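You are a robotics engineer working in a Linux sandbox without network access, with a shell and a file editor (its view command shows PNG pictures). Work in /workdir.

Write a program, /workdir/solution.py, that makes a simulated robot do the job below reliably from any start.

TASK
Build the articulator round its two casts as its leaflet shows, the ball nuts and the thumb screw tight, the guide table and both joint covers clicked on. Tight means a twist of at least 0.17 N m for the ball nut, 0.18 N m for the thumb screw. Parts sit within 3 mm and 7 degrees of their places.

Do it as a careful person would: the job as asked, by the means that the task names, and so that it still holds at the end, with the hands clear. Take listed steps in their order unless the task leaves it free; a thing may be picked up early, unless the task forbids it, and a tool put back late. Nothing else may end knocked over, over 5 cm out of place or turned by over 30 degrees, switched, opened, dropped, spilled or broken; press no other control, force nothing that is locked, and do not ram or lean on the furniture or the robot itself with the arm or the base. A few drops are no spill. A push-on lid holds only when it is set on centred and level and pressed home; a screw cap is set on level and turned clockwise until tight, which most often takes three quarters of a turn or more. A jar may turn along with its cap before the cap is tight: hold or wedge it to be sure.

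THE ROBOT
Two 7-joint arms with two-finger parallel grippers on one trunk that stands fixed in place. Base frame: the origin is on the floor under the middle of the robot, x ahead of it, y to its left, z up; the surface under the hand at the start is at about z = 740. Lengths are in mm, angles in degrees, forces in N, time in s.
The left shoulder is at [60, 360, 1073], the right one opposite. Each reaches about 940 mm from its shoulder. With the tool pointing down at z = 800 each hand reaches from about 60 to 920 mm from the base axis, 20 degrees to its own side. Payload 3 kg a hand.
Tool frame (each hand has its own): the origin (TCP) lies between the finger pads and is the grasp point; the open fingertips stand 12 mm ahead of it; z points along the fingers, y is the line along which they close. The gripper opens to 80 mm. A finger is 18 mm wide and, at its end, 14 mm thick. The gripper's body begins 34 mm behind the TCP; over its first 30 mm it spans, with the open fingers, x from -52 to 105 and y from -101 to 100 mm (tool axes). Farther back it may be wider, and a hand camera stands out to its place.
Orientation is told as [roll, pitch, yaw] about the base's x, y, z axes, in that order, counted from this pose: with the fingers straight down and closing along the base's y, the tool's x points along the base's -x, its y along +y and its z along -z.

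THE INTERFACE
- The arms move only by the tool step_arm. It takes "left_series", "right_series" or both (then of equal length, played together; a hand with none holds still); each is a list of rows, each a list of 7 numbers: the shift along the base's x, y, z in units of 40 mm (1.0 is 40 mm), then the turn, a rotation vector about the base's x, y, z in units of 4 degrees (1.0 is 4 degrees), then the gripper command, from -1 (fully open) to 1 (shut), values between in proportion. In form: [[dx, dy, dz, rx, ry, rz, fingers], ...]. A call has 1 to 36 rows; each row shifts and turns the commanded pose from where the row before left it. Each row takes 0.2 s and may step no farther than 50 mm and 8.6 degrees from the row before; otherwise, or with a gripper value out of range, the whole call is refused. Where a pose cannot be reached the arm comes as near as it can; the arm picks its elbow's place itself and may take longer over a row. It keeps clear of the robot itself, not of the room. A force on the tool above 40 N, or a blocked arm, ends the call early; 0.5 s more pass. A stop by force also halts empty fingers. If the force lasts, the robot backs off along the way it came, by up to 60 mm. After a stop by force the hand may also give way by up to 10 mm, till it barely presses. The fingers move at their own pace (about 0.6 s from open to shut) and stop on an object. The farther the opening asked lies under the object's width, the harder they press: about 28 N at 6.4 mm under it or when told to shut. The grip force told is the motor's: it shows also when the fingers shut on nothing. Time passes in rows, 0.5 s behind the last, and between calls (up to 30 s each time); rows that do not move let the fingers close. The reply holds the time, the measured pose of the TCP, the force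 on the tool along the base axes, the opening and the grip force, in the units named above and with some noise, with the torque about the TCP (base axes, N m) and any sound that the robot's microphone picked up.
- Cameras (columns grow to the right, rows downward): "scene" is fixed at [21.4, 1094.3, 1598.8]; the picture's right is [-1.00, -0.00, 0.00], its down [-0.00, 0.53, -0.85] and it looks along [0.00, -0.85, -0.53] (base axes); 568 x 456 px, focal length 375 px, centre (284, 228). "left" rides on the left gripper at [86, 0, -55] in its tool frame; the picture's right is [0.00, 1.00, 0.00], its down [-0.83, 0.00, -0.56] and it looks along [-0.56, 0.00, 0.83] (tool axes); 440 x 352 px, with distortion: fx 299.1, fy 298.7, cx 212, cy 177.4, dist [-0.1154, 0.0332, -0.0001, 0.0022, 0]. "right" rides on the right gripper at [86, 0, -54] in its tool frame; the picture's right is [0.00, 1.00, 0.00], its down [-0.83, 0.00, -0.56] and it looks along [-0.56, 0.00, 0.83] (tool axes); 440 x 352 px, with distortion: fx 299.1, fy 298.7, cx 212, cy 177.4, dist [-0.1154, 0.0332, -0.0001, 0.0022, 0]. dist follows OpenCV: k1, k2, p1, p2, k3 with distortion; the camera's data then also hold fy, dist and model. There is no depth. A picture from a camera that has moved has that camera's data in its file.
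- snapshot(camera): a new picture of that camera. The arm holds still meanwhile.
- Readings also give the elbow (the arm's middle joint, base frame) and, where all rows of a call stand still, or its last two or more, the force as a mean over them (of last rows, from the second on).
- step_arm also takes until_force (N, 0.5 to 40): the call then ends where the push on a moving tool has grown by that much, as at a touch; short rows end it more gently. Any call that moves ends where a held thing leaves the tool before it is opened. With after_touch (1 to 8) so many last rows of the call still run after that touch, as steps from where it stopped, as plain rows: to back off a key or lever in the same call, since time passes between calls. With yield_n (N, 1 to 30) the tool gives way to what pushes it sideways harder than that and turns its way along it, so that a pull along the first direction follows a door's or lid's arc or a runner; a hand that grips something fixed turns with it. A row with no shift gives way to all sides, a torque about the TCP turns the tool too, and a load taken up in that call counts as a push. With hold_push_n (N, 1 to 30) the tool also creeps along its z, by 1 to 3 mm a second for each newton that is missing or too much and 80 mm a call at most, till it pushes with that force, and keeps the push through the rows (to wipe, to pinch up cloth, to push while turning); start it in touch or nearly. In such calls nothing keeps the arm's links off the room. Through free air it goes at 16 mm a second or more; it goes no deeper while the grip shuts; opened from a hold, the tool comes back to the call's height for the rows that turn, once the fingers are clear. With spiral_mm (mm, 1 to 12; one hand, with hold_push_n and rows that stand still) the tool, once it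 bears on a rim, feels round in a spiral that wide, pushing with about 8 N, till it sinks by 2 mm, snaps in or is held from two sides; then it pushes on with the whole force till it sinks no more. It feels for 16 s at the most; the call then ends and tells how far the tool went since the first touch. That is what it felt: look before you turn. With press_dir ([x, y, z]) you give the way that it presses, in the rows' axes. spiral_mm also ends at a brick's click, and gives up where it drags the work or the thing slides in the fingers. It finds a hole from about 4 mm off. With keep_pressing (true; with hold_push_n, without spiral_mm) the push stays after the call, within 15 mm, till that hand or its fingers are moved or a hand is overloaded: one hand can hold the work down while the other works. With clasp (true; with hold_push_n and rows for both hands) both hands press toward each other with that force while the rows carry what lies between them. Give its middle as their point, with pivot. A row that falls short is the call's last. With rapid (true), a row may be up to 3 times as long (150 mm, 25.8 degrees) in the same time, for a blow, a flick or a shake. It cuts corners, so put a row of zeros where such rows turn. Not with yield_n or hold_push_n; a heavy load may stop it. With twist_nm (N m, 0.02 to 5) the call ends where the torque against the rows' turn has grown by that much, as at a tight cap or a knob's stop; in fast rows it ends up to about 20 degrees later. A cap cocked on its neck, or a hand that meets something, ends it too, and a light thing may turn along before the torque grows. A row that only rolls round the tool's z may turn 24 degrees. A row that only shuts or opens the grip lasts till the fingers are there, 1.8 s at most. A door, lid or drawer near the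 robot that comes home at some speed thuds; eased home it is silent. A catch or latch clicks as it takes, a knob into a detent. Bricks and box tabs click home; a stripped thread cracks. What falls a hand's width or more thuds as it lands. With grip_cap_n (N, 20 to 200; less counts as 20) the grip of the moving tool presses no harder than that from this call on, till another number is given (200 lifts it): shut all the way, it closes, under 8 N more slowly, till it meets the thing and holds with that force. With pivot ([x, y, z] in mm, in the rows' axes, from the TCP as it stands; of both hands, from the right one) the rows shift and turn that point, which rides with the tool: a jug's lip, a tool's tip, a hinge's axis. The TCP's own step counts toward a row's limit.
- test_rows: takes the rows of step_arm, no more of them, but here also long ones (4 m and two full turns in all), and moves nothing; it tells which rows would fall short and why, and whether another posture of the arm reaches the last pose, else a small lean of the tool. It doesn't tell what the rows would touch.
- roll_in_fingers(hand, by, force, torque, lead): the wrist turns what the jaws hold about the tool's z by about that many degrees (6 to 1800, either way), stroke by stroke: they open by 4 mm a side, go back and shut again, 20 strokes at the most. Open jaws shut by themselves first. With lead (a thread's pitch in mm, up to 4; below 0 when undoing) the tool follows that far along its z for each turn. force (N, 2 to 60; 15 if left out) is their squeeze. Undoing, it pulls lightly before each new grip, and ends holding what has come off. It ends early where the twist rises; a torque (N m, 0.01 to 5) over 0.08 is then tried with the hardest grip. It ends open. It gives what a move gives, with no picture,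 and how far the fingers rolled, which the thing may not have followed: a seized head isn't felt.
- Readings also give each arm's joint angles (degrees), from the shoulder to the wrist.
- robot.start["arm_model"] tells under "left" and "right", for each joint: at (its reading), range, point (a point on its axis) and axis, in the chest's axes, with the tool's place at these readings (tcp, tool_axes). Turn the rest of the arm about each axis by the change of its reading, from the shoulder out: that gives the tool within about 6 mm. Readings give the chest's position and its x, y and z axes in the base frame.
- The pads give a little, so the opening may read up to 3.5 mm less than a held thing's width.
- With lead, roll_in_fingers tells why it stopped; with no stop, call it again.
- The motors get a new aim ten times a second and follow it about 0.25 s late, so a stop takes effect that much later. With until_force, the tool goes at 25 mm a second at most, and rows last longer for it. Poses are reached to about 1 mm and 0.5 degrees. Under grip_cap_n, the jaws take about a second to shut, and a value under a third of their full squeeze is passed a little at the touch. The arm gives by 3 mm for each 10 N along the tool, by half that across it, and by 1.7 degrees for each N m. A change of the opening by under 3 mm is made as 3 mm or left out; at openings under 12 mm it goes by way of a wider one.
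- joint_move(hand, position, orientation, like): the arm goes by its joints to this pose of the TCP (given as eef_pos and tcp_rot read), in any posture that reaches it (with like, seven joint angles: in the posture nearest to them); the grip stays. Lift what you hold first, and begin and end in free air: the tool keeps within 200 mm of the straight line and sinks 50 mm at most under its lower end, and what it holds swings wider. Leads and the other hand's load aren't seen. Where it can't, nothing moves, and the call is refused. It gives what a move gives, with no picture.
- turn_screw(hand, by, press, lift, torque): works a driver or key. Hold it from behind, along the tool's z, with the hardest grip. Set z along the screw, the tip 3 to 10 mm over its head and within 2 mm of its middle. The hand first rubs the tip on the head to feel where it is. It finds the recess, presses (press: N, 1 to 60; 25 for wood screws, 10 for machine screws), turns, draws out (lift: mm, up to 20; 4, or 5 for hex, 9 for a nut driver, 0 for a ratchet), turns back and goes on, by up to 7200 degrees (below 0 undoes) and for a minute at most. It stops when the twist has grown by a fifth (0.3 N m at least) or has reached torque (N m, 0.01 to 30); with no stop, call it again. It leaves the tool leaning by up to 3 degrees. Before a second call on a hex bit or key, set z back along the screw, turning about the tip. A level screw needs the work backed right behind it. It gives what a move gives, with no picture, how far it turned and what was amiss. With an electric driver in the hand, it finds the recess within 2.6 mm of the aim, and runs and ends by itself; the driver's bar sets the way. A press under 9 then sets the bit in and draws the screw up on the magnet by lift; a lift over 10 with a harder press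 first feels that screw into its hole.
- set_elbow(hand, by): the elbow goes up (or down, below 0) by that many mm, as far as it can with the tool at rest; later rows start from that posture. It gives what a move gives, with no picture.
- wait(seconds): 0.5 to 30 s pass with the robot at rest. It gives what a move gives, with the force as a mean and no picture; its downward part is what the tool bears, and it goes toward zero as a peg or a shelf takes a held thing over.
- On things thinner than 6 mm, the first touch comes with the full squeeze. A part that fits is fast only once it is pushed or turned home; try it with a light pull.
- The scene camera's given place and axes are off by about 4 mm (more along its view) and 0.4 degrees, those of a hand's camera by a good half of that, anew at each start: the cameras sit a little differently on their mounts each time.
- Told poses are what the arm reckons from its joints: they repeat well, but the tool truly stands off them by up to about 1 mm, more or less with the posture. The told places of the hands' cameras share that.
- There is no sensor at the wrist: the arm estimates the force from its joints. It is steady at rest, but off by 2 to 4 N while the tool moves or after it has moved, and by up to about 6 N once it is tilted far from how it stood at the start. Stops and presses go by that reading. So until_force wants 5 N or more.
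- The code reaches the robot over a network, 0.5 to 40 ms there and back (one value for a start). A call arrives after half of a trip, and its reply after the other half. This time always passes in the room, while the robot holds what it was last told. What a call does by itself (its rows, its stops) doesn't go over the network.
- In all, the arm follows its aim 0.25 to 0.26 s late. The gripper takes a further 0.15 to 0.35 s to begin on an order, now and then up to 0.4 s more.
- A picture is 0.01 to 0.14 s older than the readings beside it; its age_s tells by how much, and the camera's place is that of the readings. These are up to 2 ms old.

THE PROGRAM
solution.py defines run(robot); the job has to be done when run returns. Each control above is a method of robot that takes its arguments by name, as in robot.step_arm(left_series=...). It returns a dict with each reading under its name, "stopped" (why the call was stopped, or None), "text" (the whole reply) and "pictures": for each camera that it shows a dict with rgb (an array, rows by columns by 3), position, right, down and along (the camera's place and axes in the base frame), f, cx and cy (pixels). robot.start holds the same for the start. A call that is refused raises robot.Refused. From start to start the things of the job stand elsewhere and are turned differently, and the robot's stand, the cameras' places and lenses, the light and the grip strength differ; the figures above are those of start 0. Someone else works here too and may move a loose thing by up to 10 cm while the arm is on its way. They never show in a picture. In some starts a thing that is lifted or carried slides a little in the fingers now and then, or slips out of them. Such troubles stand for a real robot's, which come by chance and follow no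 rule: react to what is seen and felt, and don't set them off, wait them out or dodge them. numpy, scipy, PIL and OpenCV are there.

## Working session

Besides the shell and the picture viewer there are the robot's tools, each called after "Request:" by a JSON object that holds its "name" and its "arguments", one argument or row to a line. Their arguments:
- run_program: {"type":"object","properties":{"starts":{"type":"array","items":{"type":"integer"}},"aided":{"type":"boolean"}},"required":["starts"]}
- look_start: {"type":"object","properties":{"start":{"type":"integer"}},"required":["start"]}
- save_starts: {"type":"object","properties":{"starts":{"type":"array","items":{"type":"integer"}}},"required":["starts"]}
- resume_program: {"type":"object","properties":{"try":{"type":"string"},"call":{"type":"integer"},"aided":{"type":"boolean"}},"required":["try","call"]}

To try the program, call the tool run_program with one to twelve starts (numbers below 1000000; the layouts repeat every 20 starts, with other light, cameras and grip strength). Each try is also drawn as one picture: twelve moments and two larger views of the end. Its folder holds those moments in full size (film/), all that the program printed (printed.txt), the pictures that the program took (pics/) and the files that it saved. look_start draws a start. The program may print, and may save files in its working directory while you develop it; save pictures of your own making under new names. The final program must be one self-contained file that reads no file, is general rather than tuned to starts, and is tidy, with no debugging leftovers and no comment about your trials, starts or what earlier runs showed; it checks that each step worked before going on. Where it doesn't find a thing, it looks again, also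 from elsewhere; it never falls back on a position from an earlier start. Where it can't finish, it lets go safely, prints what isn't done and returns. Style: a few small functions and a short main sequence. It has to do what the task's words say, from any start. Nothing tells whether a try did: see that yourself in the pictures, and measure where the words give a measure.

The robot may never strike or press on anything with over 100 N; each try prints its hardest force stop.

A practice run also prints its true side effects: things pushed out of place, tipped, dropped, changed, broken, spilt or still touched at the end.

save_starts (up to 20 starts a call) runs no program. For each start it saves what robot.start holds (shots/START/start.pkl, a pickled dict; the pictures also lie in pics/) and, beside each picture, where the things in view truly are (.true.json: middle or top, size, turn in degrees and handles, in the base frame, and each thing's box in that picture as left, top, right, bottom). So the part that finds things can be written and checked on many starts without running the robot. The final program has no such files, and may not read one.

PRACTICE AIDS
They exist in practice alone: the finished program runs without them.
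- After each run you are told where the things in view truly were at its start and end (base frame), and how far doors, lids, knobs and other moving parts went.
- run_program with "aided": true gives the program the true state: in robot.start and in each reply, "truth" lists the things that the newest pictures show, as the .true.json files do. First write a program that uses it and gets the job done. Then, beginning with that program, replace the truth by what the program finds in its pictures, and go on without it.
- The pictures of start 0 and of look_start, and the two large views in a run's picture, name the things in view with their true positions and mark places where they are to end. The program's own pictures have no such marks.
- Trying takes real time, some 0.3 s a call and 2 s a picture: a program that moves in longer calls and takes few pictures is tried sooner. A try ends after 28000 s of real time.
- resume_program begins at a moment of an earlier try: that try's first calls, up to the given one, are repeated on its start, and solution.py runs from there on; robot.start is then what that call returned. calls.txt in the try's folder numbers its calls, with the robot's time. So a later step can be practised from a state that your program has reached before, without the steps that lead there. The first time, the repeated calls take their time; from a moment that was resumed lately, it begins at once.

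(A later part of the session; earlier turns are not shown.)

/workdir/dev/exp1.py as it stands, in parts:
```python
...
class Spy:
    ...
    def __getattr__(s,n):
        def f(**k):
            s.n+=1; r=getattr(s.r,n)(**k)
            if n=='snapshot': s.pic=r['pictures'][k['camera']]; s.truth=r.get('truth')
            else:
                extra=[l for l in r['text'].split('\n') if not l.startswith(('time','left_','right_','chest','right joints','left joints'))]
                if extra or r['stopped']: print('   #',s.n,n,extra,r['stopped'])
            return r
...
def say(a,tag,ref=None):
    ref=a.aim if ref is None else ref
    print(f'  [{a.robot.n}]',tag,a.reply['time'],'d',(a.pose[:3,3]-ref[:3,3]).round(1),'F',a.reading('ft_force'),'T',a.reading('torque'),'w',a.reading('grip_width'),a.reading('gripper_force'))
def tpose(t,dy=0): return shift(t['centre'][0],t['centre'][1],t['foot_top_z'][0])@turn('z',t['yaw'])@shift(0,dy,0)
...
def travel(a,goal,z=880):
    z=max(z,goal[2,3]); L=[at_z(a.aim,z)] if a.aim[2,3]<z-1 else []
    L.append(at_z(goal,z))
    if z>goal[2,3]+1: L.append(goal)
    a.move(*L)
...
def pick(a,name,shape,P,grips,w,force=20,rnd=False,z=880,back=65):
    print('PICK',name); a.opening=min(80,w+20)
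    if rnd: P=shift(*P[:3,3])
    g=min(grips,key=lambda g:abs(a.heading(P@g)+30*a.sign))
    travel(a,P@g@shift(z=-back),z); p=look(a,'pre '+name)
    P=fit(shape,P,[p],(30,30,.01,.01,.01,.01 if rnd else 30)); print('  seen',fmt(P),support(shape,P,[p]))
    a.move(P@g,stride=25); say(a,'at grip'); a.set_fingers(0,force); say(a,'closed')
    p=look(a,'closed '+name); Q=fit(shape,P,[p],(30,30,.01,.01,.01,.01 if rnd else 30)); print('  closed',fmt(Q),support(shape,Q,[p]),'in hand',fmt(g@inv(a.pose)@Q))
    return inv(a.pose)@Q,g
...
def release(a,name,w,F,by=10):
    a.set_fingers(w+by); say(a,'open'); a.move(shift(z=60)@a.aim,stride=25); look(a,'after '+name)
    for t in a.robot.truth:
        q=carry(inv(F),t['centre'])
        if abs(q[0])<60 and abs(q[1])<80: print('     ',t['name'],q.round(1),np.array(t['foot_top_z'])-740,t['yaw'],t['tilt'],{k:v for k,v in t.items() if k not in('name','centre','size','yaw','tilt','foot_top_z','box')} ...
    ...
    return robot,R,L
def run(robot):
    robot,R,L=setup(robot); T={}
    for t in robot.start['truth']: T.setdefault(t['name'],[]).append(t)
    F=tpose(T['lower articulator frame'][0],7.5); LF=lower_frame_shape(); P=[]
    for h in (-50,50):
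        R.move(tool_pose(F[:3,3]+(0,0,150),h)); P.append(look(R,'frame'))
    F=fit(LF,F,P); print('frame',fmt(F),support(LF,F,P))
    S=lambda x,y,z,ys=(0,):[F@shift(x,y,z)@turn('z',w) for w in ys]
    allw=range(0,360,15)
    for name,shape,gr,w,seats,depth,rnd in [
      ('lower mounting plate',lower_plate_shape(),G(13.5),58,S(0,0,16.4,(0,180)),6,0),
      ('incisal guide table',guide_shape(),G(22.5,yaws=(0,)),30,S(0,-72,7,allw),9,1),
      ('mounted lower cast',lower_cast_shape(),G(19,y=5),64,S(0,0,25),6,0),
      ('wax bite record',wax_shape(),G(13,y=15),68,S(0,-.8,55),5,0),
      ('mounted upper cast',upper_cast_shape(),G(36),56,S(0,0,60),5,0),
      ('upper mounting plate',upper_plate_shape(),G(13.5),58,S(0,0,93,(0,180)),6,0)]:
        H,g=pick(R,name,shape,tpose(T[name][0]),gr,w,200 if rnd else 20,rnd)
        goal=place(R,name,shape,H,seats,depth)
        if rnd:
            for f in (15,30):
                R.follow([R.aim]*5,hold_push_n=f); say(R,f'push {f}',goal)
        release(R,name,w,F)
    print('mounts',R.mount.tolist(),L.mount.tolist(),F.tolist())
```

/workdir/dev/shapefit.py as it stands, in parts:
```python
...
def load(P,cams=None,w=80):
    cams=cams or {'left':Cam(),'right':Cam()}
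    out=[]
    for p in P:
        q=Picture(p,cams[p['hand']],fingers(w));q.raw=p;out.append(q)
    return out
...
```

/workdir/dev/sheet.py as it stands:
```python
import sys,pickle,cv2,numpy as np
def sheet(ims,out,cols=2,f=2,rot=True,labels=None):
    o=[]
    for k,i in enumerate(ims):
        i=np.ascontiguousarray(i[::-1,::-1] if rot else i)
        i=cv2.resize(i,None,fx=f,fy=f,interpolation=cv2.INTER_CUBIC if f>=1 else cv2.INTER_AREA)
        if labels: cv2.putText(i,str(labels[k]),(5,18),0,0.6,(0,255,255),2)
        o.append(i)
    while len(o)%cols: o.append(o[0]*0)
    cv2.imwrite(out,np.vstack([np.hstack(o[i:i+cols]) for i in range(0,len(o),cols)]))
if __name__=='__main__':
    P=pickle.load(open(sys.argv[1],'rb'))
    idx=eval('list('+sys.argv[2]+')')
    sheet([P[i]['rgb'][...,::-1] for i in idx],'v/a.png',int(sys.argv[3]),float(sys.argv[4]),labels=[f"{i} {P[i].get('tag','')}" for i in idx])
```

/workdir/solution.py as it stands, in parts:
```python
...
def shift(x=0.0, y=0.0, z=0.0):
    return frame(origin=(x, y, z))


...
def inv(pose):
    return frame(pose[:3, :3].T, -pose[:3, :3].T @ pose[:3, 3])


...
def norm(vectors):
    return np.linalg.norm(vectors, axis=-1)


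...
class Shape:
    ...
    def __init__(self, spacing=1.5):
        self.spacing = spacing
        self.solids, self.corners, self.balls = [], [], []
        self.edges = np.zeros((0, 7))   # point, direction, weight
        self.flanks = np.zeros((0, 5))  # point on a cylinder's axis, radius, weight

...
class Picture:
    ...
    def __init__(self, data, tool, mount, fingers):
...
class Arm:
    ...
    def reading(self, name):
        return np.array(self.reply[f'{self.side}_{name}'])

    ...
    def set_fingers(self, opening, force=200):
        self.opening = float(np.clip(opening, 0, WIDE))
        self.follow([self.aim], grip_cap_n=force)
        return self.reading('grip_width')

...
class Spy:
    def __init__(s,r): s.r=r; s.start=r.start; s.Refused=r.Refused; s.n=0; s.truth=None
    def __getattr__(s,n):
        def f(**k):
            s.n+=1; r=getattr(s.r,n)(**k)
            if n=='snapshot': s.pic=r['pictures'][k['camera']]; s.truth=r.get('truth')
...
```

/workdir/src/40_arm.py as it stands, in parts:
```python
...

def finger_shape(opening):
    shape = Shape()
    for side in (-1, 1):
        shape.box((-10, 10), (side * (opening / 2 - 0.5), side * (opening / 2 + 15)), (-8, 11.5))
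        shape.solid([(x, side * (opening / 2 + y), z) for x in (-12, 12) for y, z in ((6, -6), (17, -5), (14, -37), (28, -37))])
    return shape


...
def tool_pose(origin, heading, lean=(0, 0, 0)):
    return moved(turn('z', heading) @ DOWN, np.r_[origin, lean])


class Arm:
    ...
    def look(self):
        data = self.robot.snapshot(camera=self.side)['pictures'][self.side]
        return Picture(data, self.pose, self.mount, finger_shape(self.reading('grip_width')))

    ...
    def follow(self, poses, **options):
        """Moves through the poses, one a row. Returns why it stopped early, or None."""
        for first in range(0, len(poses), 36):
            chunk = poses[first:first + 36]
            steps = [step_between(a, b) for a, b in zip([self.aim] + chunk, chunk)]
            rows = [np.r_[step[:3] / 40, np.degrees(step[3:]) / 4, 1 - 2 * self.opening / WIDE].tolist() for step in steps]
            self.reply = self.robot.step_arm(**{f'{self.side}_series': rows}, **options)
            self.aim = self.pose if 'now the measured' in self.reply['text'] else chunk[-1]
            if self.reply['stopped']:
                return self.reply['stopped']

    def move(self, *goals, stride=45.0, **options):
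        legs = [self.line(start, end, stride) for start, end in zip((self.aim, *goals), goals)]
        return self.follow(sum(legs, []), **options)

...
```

Request:
{"name": "run_program", "arguments": {
  "starts": [4],
  "aided": true
}}

```text
start 4: the program ran to its end; ended at 129 s after 82 calls; force stops 0; side effects: none; picture: runs/011_start4/film.png
truly, at the start (base frame, mm): lower articulator frame middle [581.0, -52.0, 791.0], turned -94.0 degrees; articulator pillar middle [680.0, -227.0, 799.0], turned -94.0 degrees; articulator pillar middle [677.0, -277.0, 799.0], turned -94.0 degrees; articulator crossbar middle [661.0, 125.0, 745.0], turned -87.0 degrees; lower mounting plate middle [727.0, -106.0, 747.0], turned -133.0 degrees; mounted lower cast middle [585.0, -194.0, 757.0], turned -74.0 degrees; wax bite record middle [430.0, 10.0, 744.0], turned 138.0 degrees; mounted upper cast middle [571.0, -293.0, 759.0], turned -97.0 degrees; upper mounting plate middle [481.0, -297.0, 745.0], turned -141.0 degrees; upper articulator frame middle [541.0, 161.0, 745.0], turned -90.0 degrees; incisal pin middle [673.0, -325.0, 804.0], turned -94.0 degrees; ball nut middle [281.0, 144.0, 752.0], turned 43.0 degrees; ball nut middle [437.0, -89.0, 752.0], turned -42.0 degrees; incisal guide table middle [692.0, 188.0, 749.0], turned -126.0 degrees; thumb screw middle [768.0, 130.0, 758.0], turned -33.0 degrees; joint cover middle [403.0, 123.0, 747.0], turned 119.0 degrees
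truly, at the end (base frame, mm): lower articulator frame middle [581.0, -51.0, 791.0], turned -94.0 degrees; articulator pillar middle [680.0, -227.0, 799.0], turned -94.0 degrees; articulator pillar middle [677.0, -277.0, 799.0], turned -94.0 degrees; articulator crossbar middle [661.0, 125.0, 745.0], turned -87.0 degrees; lower mounting plate middle [714.0, -55.0, 747.0], turned -133.0 degrees; mounted lower cast middle [585.0, -194.0, 757.0], turned -74.0 degrees; wax bite record middle [430.0, 10.0, 744.0], turned 138.0 degrees; mounted upper cast middle [571.0, -293.0, 759.0], turned -97.0 degrees; upper mounting plate middle [481.0, -297.0, 745.0], turned -141.0 degrees; upper articulator frame middle [541.0, 161.0, 745.0], turned -90.0 degrees; incisal pin middle [673.0, -325.0, 804.0], turned -94.0 degrees; ball nut middle [281.0, 144.0, 752.0], turned 43.0 degrees; ball nut middle [437.0, -89.0, 752.0], turned -42.0 degrees; incisal guide table middle [692.0, 188.0, 749.0], turned -126.0 degrees; thumb screw middle [768.0, 130.0, 758.0], turned -33.0 degrees; joint cover middle [403.0, 123.0, 747.0], turned 119.0 degrees
 0.13 -0.03  0.07] w 77.9 0.1
  [62] closed 99.8 d [-74.7 -67.7  84.9] F [0.2 0.  0.8] T [ 0.13 -0.05  0.08] w 0.0 9.3
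  closed [ 571.36 -293.15  740.  ] yaw -97.5 tilt 0.0 0.66434541858402 in hand [-50.85  85.88 -85.44] yaw -19.2 tilt 0.3
  [64] hover 102.8 d [-74.2 -67.1  85.1] F [ 0.1  0.4 -1.2] T [-0.01 -0.08 -0.14] w 0.0 9.1
  held [-0.55 -0.75 -0.4 ] yaw -0.6 tilt 1.5 0.11090507329257324
  [66] near 104.4 d [-74.6 -68.   84.9] F [-0.4  1.   0.4] T [-0.17 -0.09  0.21] w 0.0 9.0
  [67] down 106.7 d [-74.2 -67.7  80.8] F [0.5 0.5 0.6] T [ 0.16 -0.05  0.12] w 0.0 8.9
  [68] open 108.0 d [-74.2 -67.7  84.9] F [0.5 0.6 0.5] T [ 0.16 -0.04  0.12] w 65.6 0.0
      lower articulator frame [-0.8 -6.6 51. ] [  0. 102.] -94.0 0 {}
PICK upper mounting plate
  seen [ 480.63 -297.05  740.  ] yaw -141.2 tilt 0.0 0.8438369445112965
  [73] at grip 114.6 d [-74.2 -67.6  84.3] F [0.3 0.5 0.6] T [ 0.03 -0.1  -0.02] w 77.7 0.0
  [74] closed 117.9 d [-74.2 -67.6  84.3] F [0.4 0.5 0.6] T [ 0.03 -0.09 -0.02] w 0.0 11.6
  closed [ 480.61 -297.16  740.  ] yaw -141.3 tilt 0.0 0.833610758273884 in hand [-95.82  27.14 -85.07] yaw -19.5 tilt 0.4
  [76] hover 122.1 d [-74.8 -67.6  84.9] F [-1.3 -0.5 -1. ] T [ 0.14 -0.07 -0.03] w 0.0 11.6
  held [ 1.89 -0.67  1.68] yaw -0.3 tilt 2.0 0.14492377552861488
  [78] near 123.7 d [-75.2 -68.2  84.8] F [-0.9 -0.2  0.2] T [0.07 0.15 0.01] w 0.0 11.9
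  [79] down 126.0 d [-74.9 -68.   80.6] F [-0.6  1.2  0. ] T [ 0.   -0.07  0.11] w 0.0 12.0
  [80] open 127.6 d [-74.9 -68.   84.6] F [-0.6  1.2 -0.1] T [ 0.   -0.07  0.11] w 68.0 0.1
      lower articulator frame [-0.8 -6.6 51. ] [  0. 102.] -94.0 0 {}
mounts [[-0.0004418037739932561, -0.8271896176195458, -0.5619227182734787, 81.42408866871904], [0.999999387920555, 0.0002045482562518772, -0.0010873447141010778, 0.6263567578373568], [0.0010143805704490646, -0.561922854725131, 0.8271890209435918, -49.468783032450006], [0.0, 0.0, 0.0, 1.0]] [[-0.002604238953059171, -0.8275254090262012, -0.5614222255624504, 82.2121260613095], [0.999996478661356, -0.0024416856851143024, -0.0010396325809501493, -0.7655216552760749], [-0.0005104942346731205, -0.5614229560563359, 0.8275288537619712, -50.652016738451266], [0.0, 0.0, 0.0, 1.0]] [[-0.06808076046489196, 0.9976798133486388, 9.54710790792586e-06, 587.5528998370751], [-0.9976798133869976, -0.06808076049793377, 3.179351496779738e-06, -52.27884712197953], [3.821949174804355e-06, -9.30850416827905e-06, 0.9999999999493722, 740.0015819005594], [0.0, 0.0, 0.0, 1.0]]
```

```bash
cd /workdir && head -45 runs/011_start4/printed.txt | cut -c1-420
```

```text
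cal 0.8127594521287314 [-1.107  0.343  4.823 -0.     0.     0.005]
cal 0.8248900548603652 [ 0.384  0.505  7.573 -0.     0.     0.001]
frame [587.55 -52.28 740.  ] yaw -93.9 tilt 0.0 0.6315877531610141
PICK lower mounting plate
  seen [ 726.66 -105.18  740.  ] yaw -133.3 tilt 0.0 0.7755137650625353
  [11] at grip 16.6 d [ 0.  -0.9  0.2] F [ 0.3 -0.3  1.4] T [ 0.07  0.02 -0.05] w 80.1 0.0
  [12] closed 20.0 d [ 0.1 -0.9  0.5] F [ 0.5 -0.2  1.3] T [ 0.04  0.03 -0.1 ] w 0.0 21.1
  closed [ 726.64 -105.17  740.  ] yaw -134.4 tilt 0.0 0.11550314053186424 in hand [-0.54 -0.75 -0.5 ] yaw -1.0 tilt 0.1
  [14] hover 24.1 d [-0.4 -0.2  0.4] F [0.7 0.4 0.5] T [0.09 0.27 0.04] w 0.0 21.8
  held [ 0.03  0.19 -0.73] yaw -1.7 tilt 1.1 0.12650100415346804
  [16] near 25.7 d [-0.1 -0.5  0.1] F [0.  0.8 0.5] T [ 0.04 -0.04 -0.14] w 0.0 21.1
   # 17 step_arm ["stopped in row 9 (right hand): the force on the tool changed by as much as was asked; the commanded pose now lies on the row's line, as far along as the tool got"] stopped in row 9 (right hand): the force on the tool changed by as much as was asked; the commanded pose now lies on the row's line, as far along as the tool got
  [17] down 28.4 d [-0.6 -0.6 -1.3] F [0.3 1.2 1.4] T [-0.07 -0.1  -0.21] w 0.0 22.1
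  [18] open 29.7 d [-0.5 -0.7  2.7] F [0.1 1.  1.1] T [-0.04 -0.15 -0.23] w 67.8 0.0
      lower articulator frame [-0.8 -6.6 51. ] [  0. 102.] -94.0 0 {}
PICK incisal guide table
   # 21 step_arm ['right hand out of reach, approached as far as the arm can: row 10 (row 10: the arm is stretched; short by 5.0 mm and 0.0 degrees)'] None
  seen [691.56 187.87 740.  ] yaw -0.0 tilt 0.0 0.8506624322466382
  [23] at grip 36.1 d [-14.  -30.   54.7] F [ 0.1  2.  -0.6] T [-0.05  0.   -0.13] w 49.7 0.0
  [24] closed 37.8 d [-14.  -30.   54.8] F [ 0.3  1.6 -0.6] T [-0.02  0.23 -0.04] w 0.0 16.1
  closed [691.23 188.23 740.  ] yaw -0.0 tilt 0.0 0.8213983865386416 in hand [ 13.29  30.15 -54.93] yaw 0.4 tilt 0.2
   # 26 step_arm ['right hand out of reach, approached as far as the arm can: row 4 (row 4: the arm is stretched; short by 12.0 mm and 0.0 degrees)'] None
  [26] hover 39.3 d [160.5 238.4  77.2] F [ 0.6  1.2 -0.8] T [ 0.09  0.03 -0.04] w 0.0 15.7
  held [0.21 0.25 0.09] yaw -0.0 tilt 0.1 0.06096136394432699
  [28] near 40.9 d [160.3 238.6  76.8] F [-0.3  1.2  0. ] T [-0.02 -0.05  0.15] w 0.0 16.3
  [29] down 43.6 d [160.1 238.6  73.5] F [-0.3  0.2  1.1] T [ 0.03 -0.12  0.07] w 0.0 16.3
  [30] push 15 45.2 d [160.1 238.3  50.6] F [1.5 1.4 0.5] T [0.07 0.23 0.06] w 0.0 16.9
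  [31] push 30 46.7 d [160.5 238.6  20.5] F [0.7 1.  0.4] T [ 0.2   0.04 -0.04] w 0.0 15.8
  [32] open 48.1 d [160.6 238.6  24.5] F [0.6 0.8 0.2] T [ 0.17  0.02 -0.04] w 40.0 0.2
      lower articulator frame [-0.8 -6.6 51. ] [  0. 102.] -94.0 0 {}
PICK mounted lower cast
  seen [ 585. -194.  740.] yaw -74.0 tilt 0.0 0.0
  [37] at grip 53.6 d [160.4 238.8  24.7] F [ 0.4  0.3 -0.2] T [ 0.1  -0.05  0.02] w 80.1 0.1
  [38] closed 57.1 d [160.3 238.8  24.4] F [0.2 0.5 0. ] T [0.16 0.   0.05] w 0.0 0.1
  closed [ 585. -194.  740.] yaw -74.0 tilt 0.0 0.0 in hand [ 265.79 -114.95  -23.47] yaw 26.2 tilt 0.2
   # 40 step_arm ['right hand out of reach, approached as far as the arm can: row 7 (row 7: the arm is stretched; short by 12.0 mm and 1.0 degrees)'] None
  [40] hover 59.3 d [-71.5 -66.7  98.4] F [ 0.6  0.5 -0.8] T [ 0.18 -0.02 -0.23] w 0.0 0.0
  held [0. 0. 0.] yaw 0.0 tilt 0.0 0.0
  [42] near 60.9 d [-71.7 -67.1  98.2] F [1.  0.  0.4] T [0.05 0.15 0.04] w 0.0 0.0
  [43] down 63.3 d [-71.2 -66.7  93.6] F [ 0.3  0.  -0.4] T [ 0.22  0.03 -0.03] w 0.0 0.0
  [44] open 64.6 d [-71.4 -66.8  97.3] F [ 0.3  0.2 -0.4] T [ 0.1  -0.04 -0.19] w 73.9 0.1
   # 45 step_arm ['right hand out of reach, approached as far as the arm can: row 4 (row 4: the arm is stretched; short by 10.0 mm and 0.0 degrees)'] None
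      lower articulator frame [-0.8 -6.6 51. ] [  0. 102.] -94.0 0 {}
PICK wax bite record
  seen [429.81  10.35 740.  ] yaw 137.3 tilt 0.0 0.7643197304662223
```

```bash
cd /workdir
python - <<'E'
s=open('/workdir/src/40_arm.py').read()
s=s.replace('''            self.aim = self.pose if 'now the measured' in self.reply['text'] else chunk[-1]
            if self.reply['stopped']:
                return self.reply['stopped']
''','''            self.aim = chunk[-1]
            if 'out of reach' in self.reply['text'] or 'now the measured' in self.reply['text']:
                self.aim = self.pose
                raise Setback(self.reply['stopped'] or 'a place was out of reach')
            if self.reply['stopped'] or 'hold_push_n' in options:
                self.aim = self.aim @ shift(z=(inv(self.aim) @ self.pose)[2, 3])
            if self.reply['stopped']:
                return self.reply['stopped']
''')
s=s.replace('''def finger_shape(opening):''','''class Setback(Exception):
    """A step did not go as planned."""


def finger_shape(opening):''')
open('/workdir/src/40_arm.py','w').write(s)
s=open('/workdir/dev/exp1.py').read()
s=s.replace("""say(a,'at grip'); a.set_fingers""","""say(a,'at grip'); look(a,'at '+name)
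    t=min([t for t in a.robot.truth if t['name']==name],key=lambda t:norm(t['centre']-P[:3,3]),default=None)
    if t is None or norm((t['centre']-P[:3,3])[:2])>12:
        a.move(shift(z=170)@a.aim); look(a,'lost'); t=min([t for t in a.robot.truth if t['name']==name],key=lambda t:norm(t['centre']-P[:3,3]))
        return pick(a,name,shape,tpose(t,6.5*('upper art' in name)),grips,w,force,rnd,z,back)
    a.set_fingers""")
s=s.replace("""        H,g=pick(R,name""","""        P=tpose(T[name][0]); R=R0 if norm((P[:3,3]-R0.shoulder)[:2])<730 else L
        if R is L: travel(R0,tool_pose((400,-500,950),0))
        H,g=pick(R,name""")
s=s.replace("""        release(R,name,w,F)
""","""        release(R,name,w,F)
        if R is L: travel(L,tool_pose((400,500,950),0))
""").replace("    allw=range(0,360,15)","    allw=range(0,360,15); R0=R")
open('/workdir/dev/exp1.py','w').write(s)
E
cat src/[1-4]*.py dev/exp1.py > solution.py; python -c "import solution"
```

```text
(no output)
```

Request:
{"name": "run_program", "arguments": {
  "starts": [4],
  "aided": true
}}

```text
start 4: the program ran to its end; ended at 132 s after 90 calls; force stops 0; side effects: ar bite broken; picture: runs/012_start4/film.png
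truly, at the start (base frame, mm): lower articulator frame middle [581.0, -52.0, 791.0], turned -94.0 degrees; articulator pillar middle [680.0, -227.0, 799.0], turned -94.0 degrees; articulator pillar middle [677.0, -277.0, 799.0], turned -94.0 degrees; articulator crossbar middle [661.0, 125.0, 745.0], turned -87.0 degrees; lower mounting plate middle [727.0, -106.0, 747.0], turned -133.0 degrees; mounted lower cast middle [585.0, -194.0, 757.0], turned -74.0 degrees; wax bite record middle [430.0, 10.0, 744.0], turned 138.0 degrees; mounted upper cast middle [571.0, -293.0, 759.0], turned -97.0 degrees; upper mounting plate middle [481.0, -297.0, 745.0], turned -141.0 degrees; upper articulator frame middle [541.0, 161.0, 745.0], turned -90.0 degrees; incisal pin middle [673.0, -325.0, 804.0], turned -94.0 degrees; ball nut middle [281.0, 144.0, 752.0], turned 43.0 degrees; ball nut middle [437.0, -89.0, 752.0], turned -42.0 degrees; incisal guide table middle [692.0, 188.0, 749.0], turned -126.0 degrees; thumb screw middle [768.0, 130.0, 758.0], turned -33.0 degrees; joint cover middle [403.0, 123.0, 747.0], turned 119.0 degrees
truly, at the end (base frame, mm): lower articulator frame middle [580.0, -52.0, 791.0], turned -94.0 degrees; articulator pillar middle [680.0, -227.0, 799.0], turned -94.0 degrees; articulator pillar middle [677.0, -277.0, 799.0], turned -94.0 degrees; articulator crossbar middle [661.0, 125.0, 745.0], turned -87.0 degrees; lower mounting plate middle [587.0, -52.0, 764.0], turned -94.0 degrees; mounted lower cast middle [587.0, -53.0, 783.0], turned -94.0 degrees; wax bite record middle [585.0, -51.0, 803.0], turned -91.0 degrees; mounted upper cast middle [585.0, -51.0, 825.0], turned -90.0 degrees; upper mounting plate middle [588.0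, -53.0, 849.0], turned -94.0 degrees; upper articulator frame middle [541.0, 161.0, 745.0], turned -90.0 degrees; ball nut middle [281.0, 144.0, 752.0], turned 43.0 degrees; ball nut middle [437.0, -89.0, 752.0], turned -42.0 degrees; incisal guide table middle [515.0, -48.0, 758.0], turned -146.0 degrees; thumb screw middle [768.0, 130.0, 758.0], turned -33.0 degrees; joint cover middle [403.0, 123.0, 747.0], turned 119.0 degrees; joint cover middle [477.0, -161.0, 747.0], turned 93.0 degrees
.] -146.0 0 {}
PICK upper mounting plate
  seen [ 480.24 -296.91  740.  ] yaw -141.1 tilt 0.0 0.822016044205026
  [80] at grip 120.8 d [-1.7 -0.9 -0.4] F [0.1 1.1 0.2] T [-0.12 -0.07 -0.06] w 77.7 0.1
  [82] closed 122.6 d [-1.7 -1.  -0.4] F [0.1 1.2 0.4] T [-0.13 -0.06 -0.13] w 57.0 19.1
  closed [ 478.83 -298.05  740.  ] yaw -140.5 tilt 0.0 0.6339668559742447 in hand [-0.21  0.3   0.4 ] yaw 1.0 tilt 0.2
  [84] hover 126.6 d [-1.8 -0.5 -1. ] F [0.  1.2 0.4] T [-0.13 -0.02 -0.08] w 57.0 19.2
  held [ 0.2   0.02 -0.01] yaw -0.0 tilt 0.3 0.6836941083171552
  [86] near 128.2 d [-0.8 -0.9  3.2] F [-1.   0.7  6.3] T [-0.08  0.01  0.06] w 57.0 19.3
   # 87 step_arm ["stopped in row 4 (right hand): the force on the tool changed by as much as was asked; the commanded pose now lies on the row's line, as far along as the tool got"] stopped in row 4 (right hand): the force on the tool changed by as much as was asked; the commanded pose now lies on the row's line, as far along as the tool got
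  [87] down 129.5 d [-0.6 -0.7 12.6] F [-0.1  1.4  1.6] T [-0.12 -0.08  0.08] w 57.0 18.9
  [88] open 130.4 d [-1.1 -1.2 -1.2] F [0.7 1.5 0.2] T [0.01 0.04 0.11] w 68.0 0.0
      lower articulator frame [ 0.3 -7.8 51. ] [  0. 102.] -94.0 0 {}
      lower mounting plate [-0.2 -0.8 24. ] [17. 31.] -94.0 0 {}
      mounted lower cast [ 0.8 -0.7 43. ] [26. 60.] -94.0 0 {}
      wax bite record [-1.1 -2.9 63. ] [56. 70.] -91.0 4 {}
      mounted upper cast [-1.1 -2.9 85. ] [ 62. 108.] -90.0 7 {}
      upper mounting plate [  0.7   0.3 109. ] [101. 117.] -94.0 7 {}
      incisal guide table [  0.7 -72.9  18. ] [ 8. 27.] -146.0 0 {}
mounts [[-0.0003224941755668078, -0.8271897383946101, -0.5619226216234428, 81.42220893364828], [0.9999993481217031, 0.00034872854740152317, -0.0010872647188869772, 0.6211764771721278], [0.0010953326779726128, -0.5619226059548202, 0.8271890867046471, -49.46745786028521], [0.0, 0.0, 0.0, 1.0]] [[-0.002365403675380019, -0.8275260290049319, -0.5614223687962401, 82.23344059036663], [0.9999971416762008, -0.0021531376467622786, -0.0010395372539493434, -0.7709639620256894], [-0.00034857550222625944, -0.5614232229945632, 0.8275287567072916, -50.64859846919023], [0.0, 0.0, 0.0, 1.0]] [[-0.06787585193426461, 0.9976937750215737, 2.7201019588940476e-06, 587.7828268227121], [-0.9976937750201278, -0.06787585194242525, 3.0292797588754585e-06, -52.25239580772939], [3.2069227960590923e-06, -2.5082138474277655e-06, 0.9999999999917123, 740.0019056543741], [0.0, 0.0, 0.0, 1.0]]
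```

```bash
cd /workdir && cat runs/012_start4/printed.txt | grep -v "on the row's line\|lower articulator" | cut -c1-200 | head -120
```

```text
cal 0.8124629887105397 [-1.113  0.324  4.814 -0.     0.     0.004]
cal 0.8299495235175706 [ 0.379  0.506  7.575 -0.     0.     0.001]
frame [587.78 -52.25 740.  ] yaw -93.9 tilt 0.0 0.6202218124495166
PICK lower mounting plate
  seen [ 726.62 -105.18  740.  ] yaw -133.0 tilt 0.0 0.7808711876909579
  [11] at grip 16.6 d [-0.  -0.9  0.3] F [0.2 0.4 1.3] T [-0.08 -0.08 -0.07] w 80.1 0.0
  [13] closed 18.4 d [-0.  -0.9  0.4] F [0.2 0.2 1.2] T [-0.06 -0.08 -0.08] w 57.2 18.1
  closed [ 726.06 -105.6   740.  ] yaw -133.2 tilt 0.0 0.6262169866383126 in hand [-0.04 -0.73 -0.4 ] yaw 0.1 tilt 0.2
  [15] hover 22.6 d [-0.  -0.6  0.1] F [-0.6  0.1  0.7] T [ 0.09 -0.04  0.08] w 57.2 19.0
  held [ 0.03  0.22 -0.19] yaw 0.1 tilt 0.2 0.6532277367733558
  [17] near 24.2 d [ 0.4 -0.7  0.3] F [-0.4  0.8  1.4] T [ 0.07  0.   -0.06] w 57.2 18.8
  [18] down 26.4 d [ 0.1 -0.2  0.4] F [-0.9  0.4  3.6] T [ 0.02  0.02 -0.02] w 57.2 19.4
  [19] open 27.4 d [-0.  -0.3 -0.1] F [-0.1  0.7  1.3] T [ 0.11 -0.04  0.  ] w 68.2 0.2
      lower mounting plate [ 0.7  1.3 24. ] [17. 31.] -94.0 0 {}
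PICK incisal guide table
  seen [692.35 188.   740.  ] yaw -0.0 tilt 0.0 0.8162521851448018
  [25] at grip 38.6 d [-0.9 -0.6 -0.4] F [-0.4  0.5  0.3] T [-0.17 -0.12  0.03] w 49.9 0.0
  [27] closed 40.3 d [-0.8 -0.6 -0.5] F [-0.3  0.5  0.3] T [-0.18 -0.13  0.03] w 28.4 32.9
  closed [693.01 187.46 740.  ] yaw -0.0 tilt 0.0 0.5714673407024191 in hand [1.37 0.06 0.5 ] yaw 0.1 tilt 0.1
  [29] hover 44.9 d [-0.6 -1.2  0.4] F [-0.3 -0.1  0. ] T [-0.05 -0.18  0.08] w 28.4 33.1
  held [-1.62 -0.18  1.1 ] yaw -0.2 tilt 1.4 0.560385502986079
  [31] near 46.5 d [-0.3 -0.9 -0.1] F [ 0.1 -1.1  1.2] T [0.15 0.02 0.2 ] w 28.4 33.0
  [32] down 48.9 d [ 0.3 -0.7  2.5] F [ 0.  -0.2  1.1] T [-0.16 -0.13  0.24] w 28.4 32.9
  [33] push 15 50.4 d [ 0.5 -0.8  2.2] F [-1.7  3.  14.3] T [-0.1  -0.1   0.25] w 28.4 33.6
   # 34 step_arm ['heard: snap'] None
  [34] push 30 52.0 d [ 0.4 -0.7  1. ] F [-6.2  5.8 28.4] T [0.11 0.05 0.35] w 28.4 33.7
  [35] open 53.7 d [ 0.2 -0.2 -0.1] F [0.  0.2 1.4] T [-0.15 -0.19  0.11] w 40.5 0.0
      lower mounting plate [-0.2 -0.8 24. ] [17. 31.] -93.0 0 {}
      incisal guide table [  0.7 -72.9  18. ] [ 8. 27.] -146.0 0 {}
PICK mounted lower cast
  seen [ 584.51 -193.91  740.  ] yaw -73.4 tilt 0.0 0.6266861211838559
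  [41] at grip 65.0 d [-0.2 -0.4 -0.5] F [ 0.  -0.5  0.8] T [0.21 0.18 0.2 ] w 80.1 0.0
  [43] closed 66.6 d [ 0.2 -0.3 -0.6] F [0.2 0.1 0. ] T [0.11 0.13 0.06] w 65.1 19.8
  closed [ 584.68 -194.08  740.  ] yaw -73.9 tilt 0.0 0.6490757919598196 in hand [-0.11 -0.05  0.62] yaw -0.4 tilt 0.2
  [45] hover 70.6 d [ 0.5 -0.8 -0.2] F [ 0.2  0.4 -1.3] T [ 0.07 -0.06 -0.12] w 65.1 20.1
  held [0.06 0.07 0.23] yaw 0.2 tilt 0.5 0.6716539143180525
  [47] near 72.2 d [ 0.3 -0.2 -0.2] F [ 0.2 -0.1 -0.5] T [ 0.02 -0.02  0.  ] w 65.1 19.9
  [48] down 74.3 d [-0.2  0.1  0.8] F [ 0.  -0.2  1.4] T [ 0.21 -0.05 -0.04] w 65.1 20.7
  [49] open 75.4 d [ 0.2 -0.8  0. ] F [0.5 0.2 1. ] T [ 0.2  -0.11 -0.02] w 74.1 0.1
      lower mounting plate [-0.2 -0.8 24. ] [17. 31.] -94.0 0 {}
      mounted lower cast [-0.2 -0.8 43. ] [26. 60.] -94.0 0 {}
      incisal guide table [  0.7 -72.9  18. ] [ 8. 27.] -146.0 0 {}
PICK wax bite record
  seen [429.55  10.39 740.  ] yaw 137.6 tilt 0.0 0.7884098237082705
  [54] at grip 82.3 d [ 0.1 -0.4 -0.3] F [ 0.9 -0.3  1.3] T [ 0.24  0.04 -0.12] w 80.1 0.2
  [56] closed 83.9 d [ 0.2 -0.4 -0.2] F [ 0.9 -0.2  1.5] T [ 0.24  0.05 -0.11] w 65.8 17.8
  closed [429.42  10.4  740.  ] yaw 136.4 tilt 0.0 0.4075996065960755 in hand [ 0.59 -0.07  0.15] yaw -1.1 tilt 0.4
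   # 58 step_arm ['heard: crack'] None
  [58] hover 90.1 d [-0.1  0.1 -0.6] F [0.9 1.1 1.5] T [-0.24 -0.09 -0.05] w 61.2 17.4
  held [ 0.37 -3.78 -2.22] yaw 0.7 tilt 2.1 0.47687839096055756
  [60] near 91.7 d [-0.3  0.3 -0.6] F [0.7 0.2 0.8] T [-0.04 -0.01  0.02] w 61.2 17.6
  [61] down 93.7 d [0.6 0.8 4.1] F [ 1.3 -0.1  0.3] T [ 0.02  0.06 -0.01] w 61.2 17.5
  [62] open 94.6 d [-0.3  0.1 -0.1] F [1.6 0.  0. ] T [0.08 0.03 0.04] w 78.1 0.1
      lower mounting plate [-0.2 -0.8 24. ] [17. 31.] -94.0 0 {}
      mounted lower cast [ 0.8 -0.7 43. ] [26. 60.] -94.0 0 {}
      wax bite record [-1.1 -1.9 63. ] [56. 70.] -91.0 4 {}
      incisal guide table [  0.7 -72.9  18. ] [ 8. 27.] -146.0 0 {}
PICK mounted upper cast
  seen [ 571.33 -292.76  740.  ] yaw -97.6 tilt 0.0 0.7036416323186068
  [67] at grip 104.5 d [-1.2 -0.9 -1.1] F [ 0.8  1.1 -0.1] T [0.02 0.17 0.01] w 78.1 0.1
  [69] closed 106.5 d [-1.2 -1.  -0.8] F [ 0.9  0.9 -0.2] T [-0.04  0.11 -0.01] w 55.7 19.3
  closed [ 570.96 -293.83  740.  ] yaw -98.7 tilt 0.0 0.5746557570836032 in hand [-0.03  0.8   0.8 ] yaw -1.1 tilt 0.1
  [71] hover 110.5 d [-1.4 -0.5 -0.5] F [-1.1  0.3 -0.5] T [ 0.02 -0.11  0.08] w 55.7 19.8
  held [ 0.15 -0.07  0.09] yaw 0.6 tilt 0.2 0.5311970444851624
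  [73] near 112.1 d [-1.3 -0.6  0.4] F [-0.2 -0.2  1.7] T [-0.12 -0.1   0.17] w 55.7 19.1
  [74] down 113.5 d [-1.2 -0.7  8.3] F [-0.4 -0.2  1. ] T [ 0.11 -0.23  0.12] w 55.7 19.6
  [75] open 114.7 d [-1.1 -0.7  0.3] F [-0.2  0.2  0.6] T [ 0.04 -0.04  0.06] w 65.6 0.0
      lower mounting plate [-0.2 -0.8 24. ] [17. 31.] -94.0 0 {}
      mounted lower cast [ 0.8 -0.7 43. ] [26. 60.] -94.0 0 {}
      wax bite record [-1.1 -2.9 63. ] [55. 70.] -91.0 4 {}
      mounted upper cast [-1.1 -2.9 85. ] [ 62. 109.] -90.0 7 {}
      incisal guide table [  0.7 -72.9  18. ] [ 8. 27.] -146.0 0 {}
PICK upper mounting plate
  seen [ 480.24 -296.91  740.  ] yaw -141.1 tilt 0.0 0.822016044205026
  [80] at grip 120.8 d [-1.7 -0.9 -0.4] F [0.1 1.1 0.2] T [-0.12 -0.07 -0.06] w 77.7 0.1
  [82] closed 122.6 d [-1.7 -1.  -0.4] F [0.1 1.2 0.4] T [-0.13 -0.06 -0.13] w 57.0 19.1
  closed [ 478.83 -298.05  740.  ] yaw -140.5 tilt 0.0 0.6339668559742447 in hand [-0.21  0.3   0.4 ] yaw 1.0 tilt 0.2
  [84] hover 126.6 d [-1.8 -0.5 -1. ] F [0.  1.2 0.4] T [-0.13 -0.02 -0.08] w 57.0 19.2
  held [ 0.2   0.02 -0.01] yaw -0.0 tilt 0.3 0.6836941083171552
  [86] near 128.2 d [-0.8 -0.9  3.2] F [-1.   0.7  6.3] T [-0.08  0.01  0.06] w 57.0 19.3
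  [87] down 129.5 d [-0.6 -0.7 12.6] F [-0.1  1.4  1.6] T [-0.12 -0.08  0.08] w 57.0 18.9
  [88] open 130.4 d [-1.1 -1.2 -1.2] F [0.7 1.5 0.2] T [0.01 0.04 0.11] w 68.0 0.0
      lower mounting plate [-0.2 -0.8 24. ] [17. 31.] -94.0 0 {}
      mounted lower cast [ 0.8 -0.7 43. ] [26. 60.] -94.0 0 {}
      wax bite record [-1.1 -2.9 63. ] [56. 70.] -91.0 4 {}
      mounted upper cast [-1.1 -2.9 85. ] [ 62. 108.] -90.0 7 {}
      upper mounting plate [  0.7   0.3 109. ] [101. 117.] -94.0 7 {}
      incisal guide table [  0.7 -72.9  18. ] [ 8. 27.] -146.0 0 {}
mounts [[-0.0003224941755668078, -0.8271897383946101, -0.5619226216234428, 81.42220893364828], [0.9999993481217031, 0.00034872854740152317, -0.0010872647188869772, 0.6211764771721278], [0.001095332677
```

```bash
cd /workdir
cat > dev/logv.py <<'E'
import sys,pickle;sys.path.insert(0,'/workdir/dev')
from sheet import sheet
L=pickle.load(open(sys.argv[1]+'/log.pkl','rb'))
idx=[i for i,l in enumerate(L) if any(k in l['tag'] for k in sys.argv[2].split(','))]
sheet([L[i]['data']['rgb'][...,::-1] for i in idx],'v/a.png',int(sys.argv[3]),float(sys.argv[4]),labels=[f"{i} {L[i]['tag']}" for i in idx])
E
python dev/logv.py runs/012_start4 "wax,after mounted lower" 3 1.3; grep -il "crack\|broken" runs/*/printed.txt runs/*/calls.txt; sed -n 50,62p runs/012_start4/calls.txt | cut -c1-200; grep -n "wax" runs/007_start10/solution.py | cut -c1-250; cat runs/007_start10/printed.txt | cut -c1-200 | head
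```

```text
runs/012_start4/printed.txt
50 77.0 s step_arm
51 77.0 s snapshot
52 80.8 s step_arm
53 80.8 s snapshot
54 82.3 s step_arm
55 82.4 s snapshot
56 83.9 s step_arm
57 84.0 s snapshot
58 90.1 s step_arm
59 90.2 s snapshot
60 91.7 s step_arm
61 93.7 s step_arm
62 94.6 s step_arm
42:        yaw=(t['yaw']+90+90)%180-90 if ('cast' in n or 'wax' in n) else (90 if 'guide' in n else 0)
lower mounting plate 57.0 19.8 [-0.5, 0.5, 1.4] [396.6, -221.8, 754.3]
wax bite record 61.5 19.6 [1.1, 0.5, 2.5] [463.3, -79.8, 754.0]
upper mounting plate 57.1 20.3 [-0.4, 0.0, 2.1] [385.7, -322.5, 753.6]
ball nut 24.5 19.9 [-1.3, -0.1, 1.2] [371.5, 62.9, 754.5]
incisal guide table 28.7 17.7 [-0.4, -0.9, 1.9] [452.5, -138.4, 760.4]
real 129.0172564983368
```

View /workdir/v/a.png

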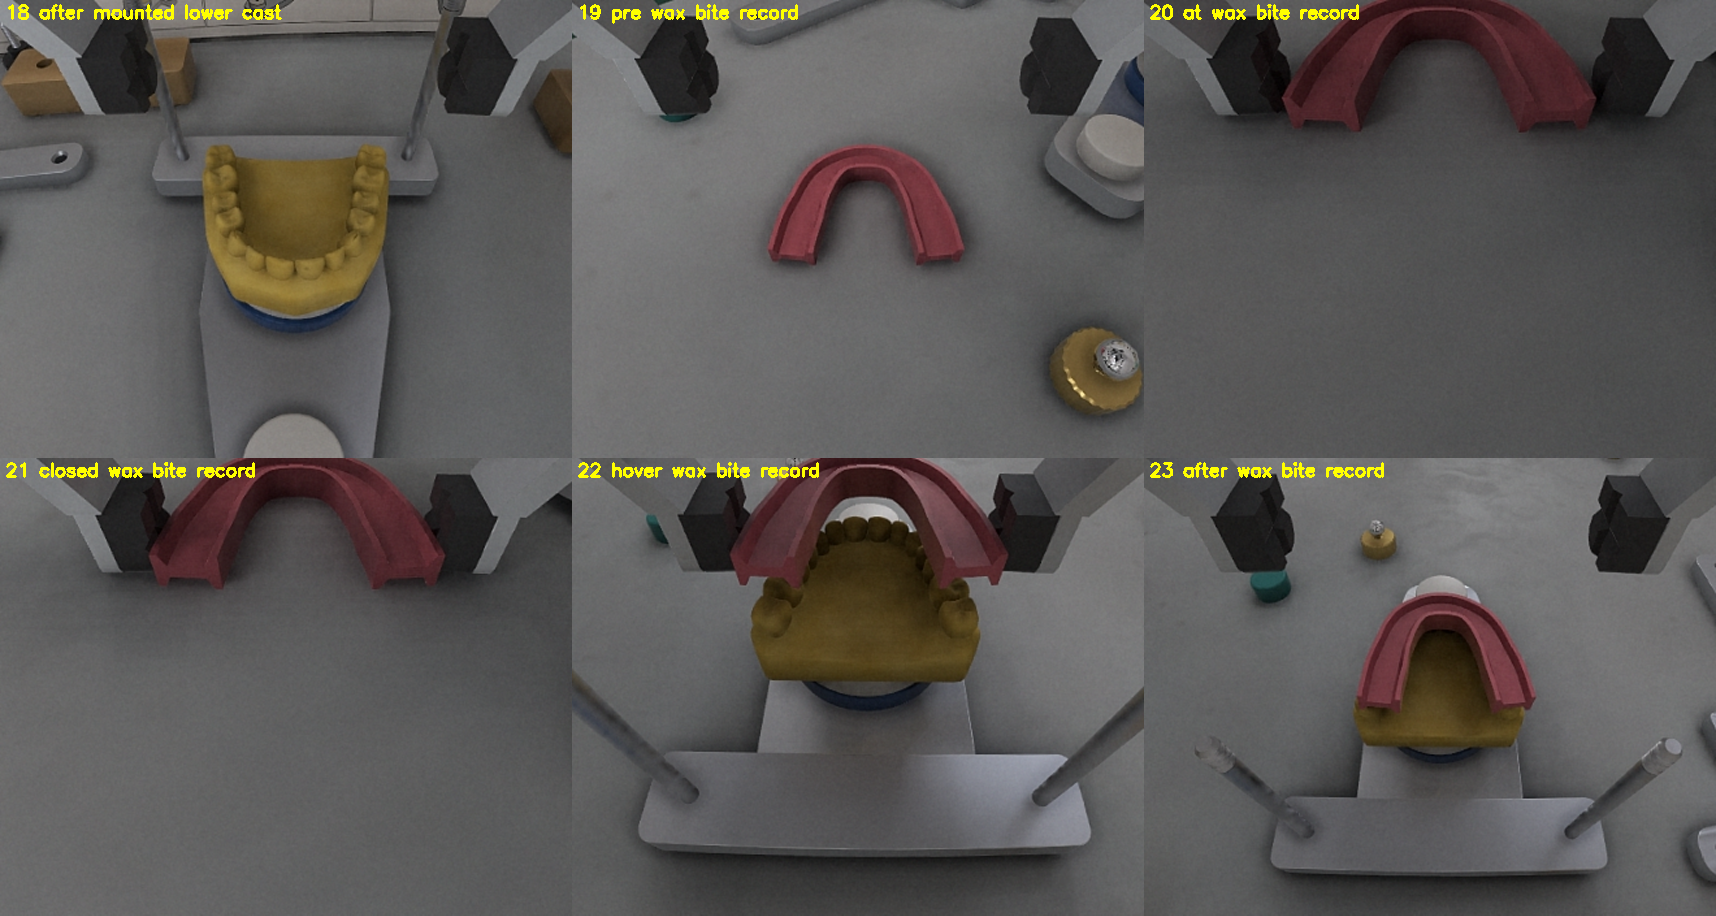

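```bash
cd /workdir && python - <<'E'
s=open('dev/exp1.py').read()
open('dev/expbase.py','w').write(s[:s.index('def run(robot)')].replace("if extra or r['stopped']: print('   #',s.n,n,extra,r['stopped'])","if extra: print('   #',s.n,n,[e.replace('the force on the tool changed by as much as was asked; the commanded pose now lies on the row\\'s line, as far along as the tool got','touch') for e in extra])"))
E
cat > dev/exp2.py <<'E'
def run(robot):
    np.set_printoptions(suppress=True,linewidth=200)
    robot=Spy(robot); R=Arm(robot,'right')
    for w in np.arange(71,59,-.5):
        R.set_fingers(w+6,20); R.set_fingers(w,20); a=(R.reading('grip_width'),R.reading('gripper_force'))
        R.reply=robot.wait(seconds=4); print(w,*a,R.reading('grip_width'),R.reading('gripper_force'))
        if 'crack' in R.reply['text']: break
E
cat src/[1-4]*.py dev/expbase.py dev/exp2.py > solution.py
```

```text
(no output)
```

Request:
{"name": "resume_program", "arguments": {
  "try": "012_start4",
  "call": 54,
  "aided": true
}}

```text
start 4: the program crashed; ended at 82 s after 0 calls; force stops 0; side effects: none; picture: runs/013_start4/film.png
truly, at the start (base frame, mm): lower articulator frame middle [581.0, -52.0, 791.0], turned -94.0 degrees; articulator pillar middle [680.0, -227.0, 799.0], turned -94.0 degrees; articulator pillar middle [677.0, -277.0, 799.0], turned -94.0 degrees; articulator crossbar middle [661.0, 125.0, 745.0], turned -87.0 degrees; lower mounting plate middle [727.0, -106.0, 747.0], turned -133.0 degrees; mounted lower cast middle [585.0, -194.0, 757.0], turned -74.0 degrees; wax bite record middle [430.0, 10.0, 744.0], turned 138.0 degrees; mounted upper cast middle [571.0, -293.0, 759.0], turned -97.0 degrees; upper mounting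 plate middle [481.0, -297.0, 745.0], turned -141.0 degrees; upper articulator frame middle [541.0, 161.0, 745.0], turned -90.0 degrees; incisal pin middle [673.0, -325.0, 804.0], turned -94.0 degrees; ball nut middle [281.0, 144.0, 752.0], turned 43.0 degrees; ball nut middle [437.0, -89.0, 752.0], turned -42.0 degrees; incisal guide table middle [692.0, 188.0, 749.0], turned -126.0 degrees; thumb screw middle [768.0, 130.0, 758.0], turned -33.0 degrees; joint cover middle [403.0, 123.0, 747.0], turned 119.0 degrees
truly, at the end (base frame, mm): lower articulator frame middle [580.0, -52.0, 791.0], turned -94.0 degrees; articulator pillar middle [680.0, -227.0, 799.0], turned -94.0 degrees; articulator pillar middle [677.0, -277.0, 799.0], turned -94.0 degrees; articulator crossbar middle [661.0, 125.0, 745.0], turned -87.0 degrees; mounted lower cast middle [587.0, -52.0, 783.0], turned -94.0 degrees; wax bite record middle [430.0, 10.0, 744.0], turned 138.0 degrees; upper articulator frame middle [541.0, 161.0, 745.0], turned -90.0 degrees; incisal pin middle [673.0, -325.0, 804.0], turned -94.0 degrees; ball nut middle [281.0, 144.0, 752.0], turned 43.0 degrees; incisal guide table middle [515.0, -48.0, 758.0], turned -146.0 degrees; thumb screw middle [768.0, 130.0, 758.0], turned -33.0 degrees; joint cover middle [403.0, 123.0, 747.0], turned 119.0 degrees; incisor section middle [651.0, 514.0, 763.0], turned -90.0 degrees; molar die middle [650.0, 472.0, 760.0], turned -90.0 degrees; premolar die middle [650.0, 556.0, 760.0], turned -90.0 degrees; screw rack middle [730.0, 60.0, 753.0], turned -90.0 degrees
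Traceback (most recent call last):
  File "solution.py", line 620, in run
    robot=Spy(robot); R=Arm(robot,'right')
                        ~~~^^^^^^^^^^^^^^^
  File "solution.py", line 490, in __init__
    data = robot.start['pictures'][side]
           ~~~~~~~~~~~~~~~~~~~~~~~^^^^^^
KeyError: 'right'
```

```bash
cd /workdir && python - <<'E'
s=open('dev/expbase.py').read()
s=s.replace("def __init__(s,r): s.r=r; s.start=r.start; s.Refused=r.Refused; s.n=0; s.truth=None","""def __init__(s,r):
        s.r=r; s.start=r.start; s.Refused=r.Refused; s.n=0; s.truth=None
        for h in ('left','right'):
            if h not in s.start['pictures']: s.start['pictures'][h]=s.snapshot(camera=h)['pictures'][h]""")
open('dev/expbase.py','w').write(s)
E
cat src/[1-4]*.py dev/expbase.py dev/exp2.py > solution.py
```

```text
(no output)
```

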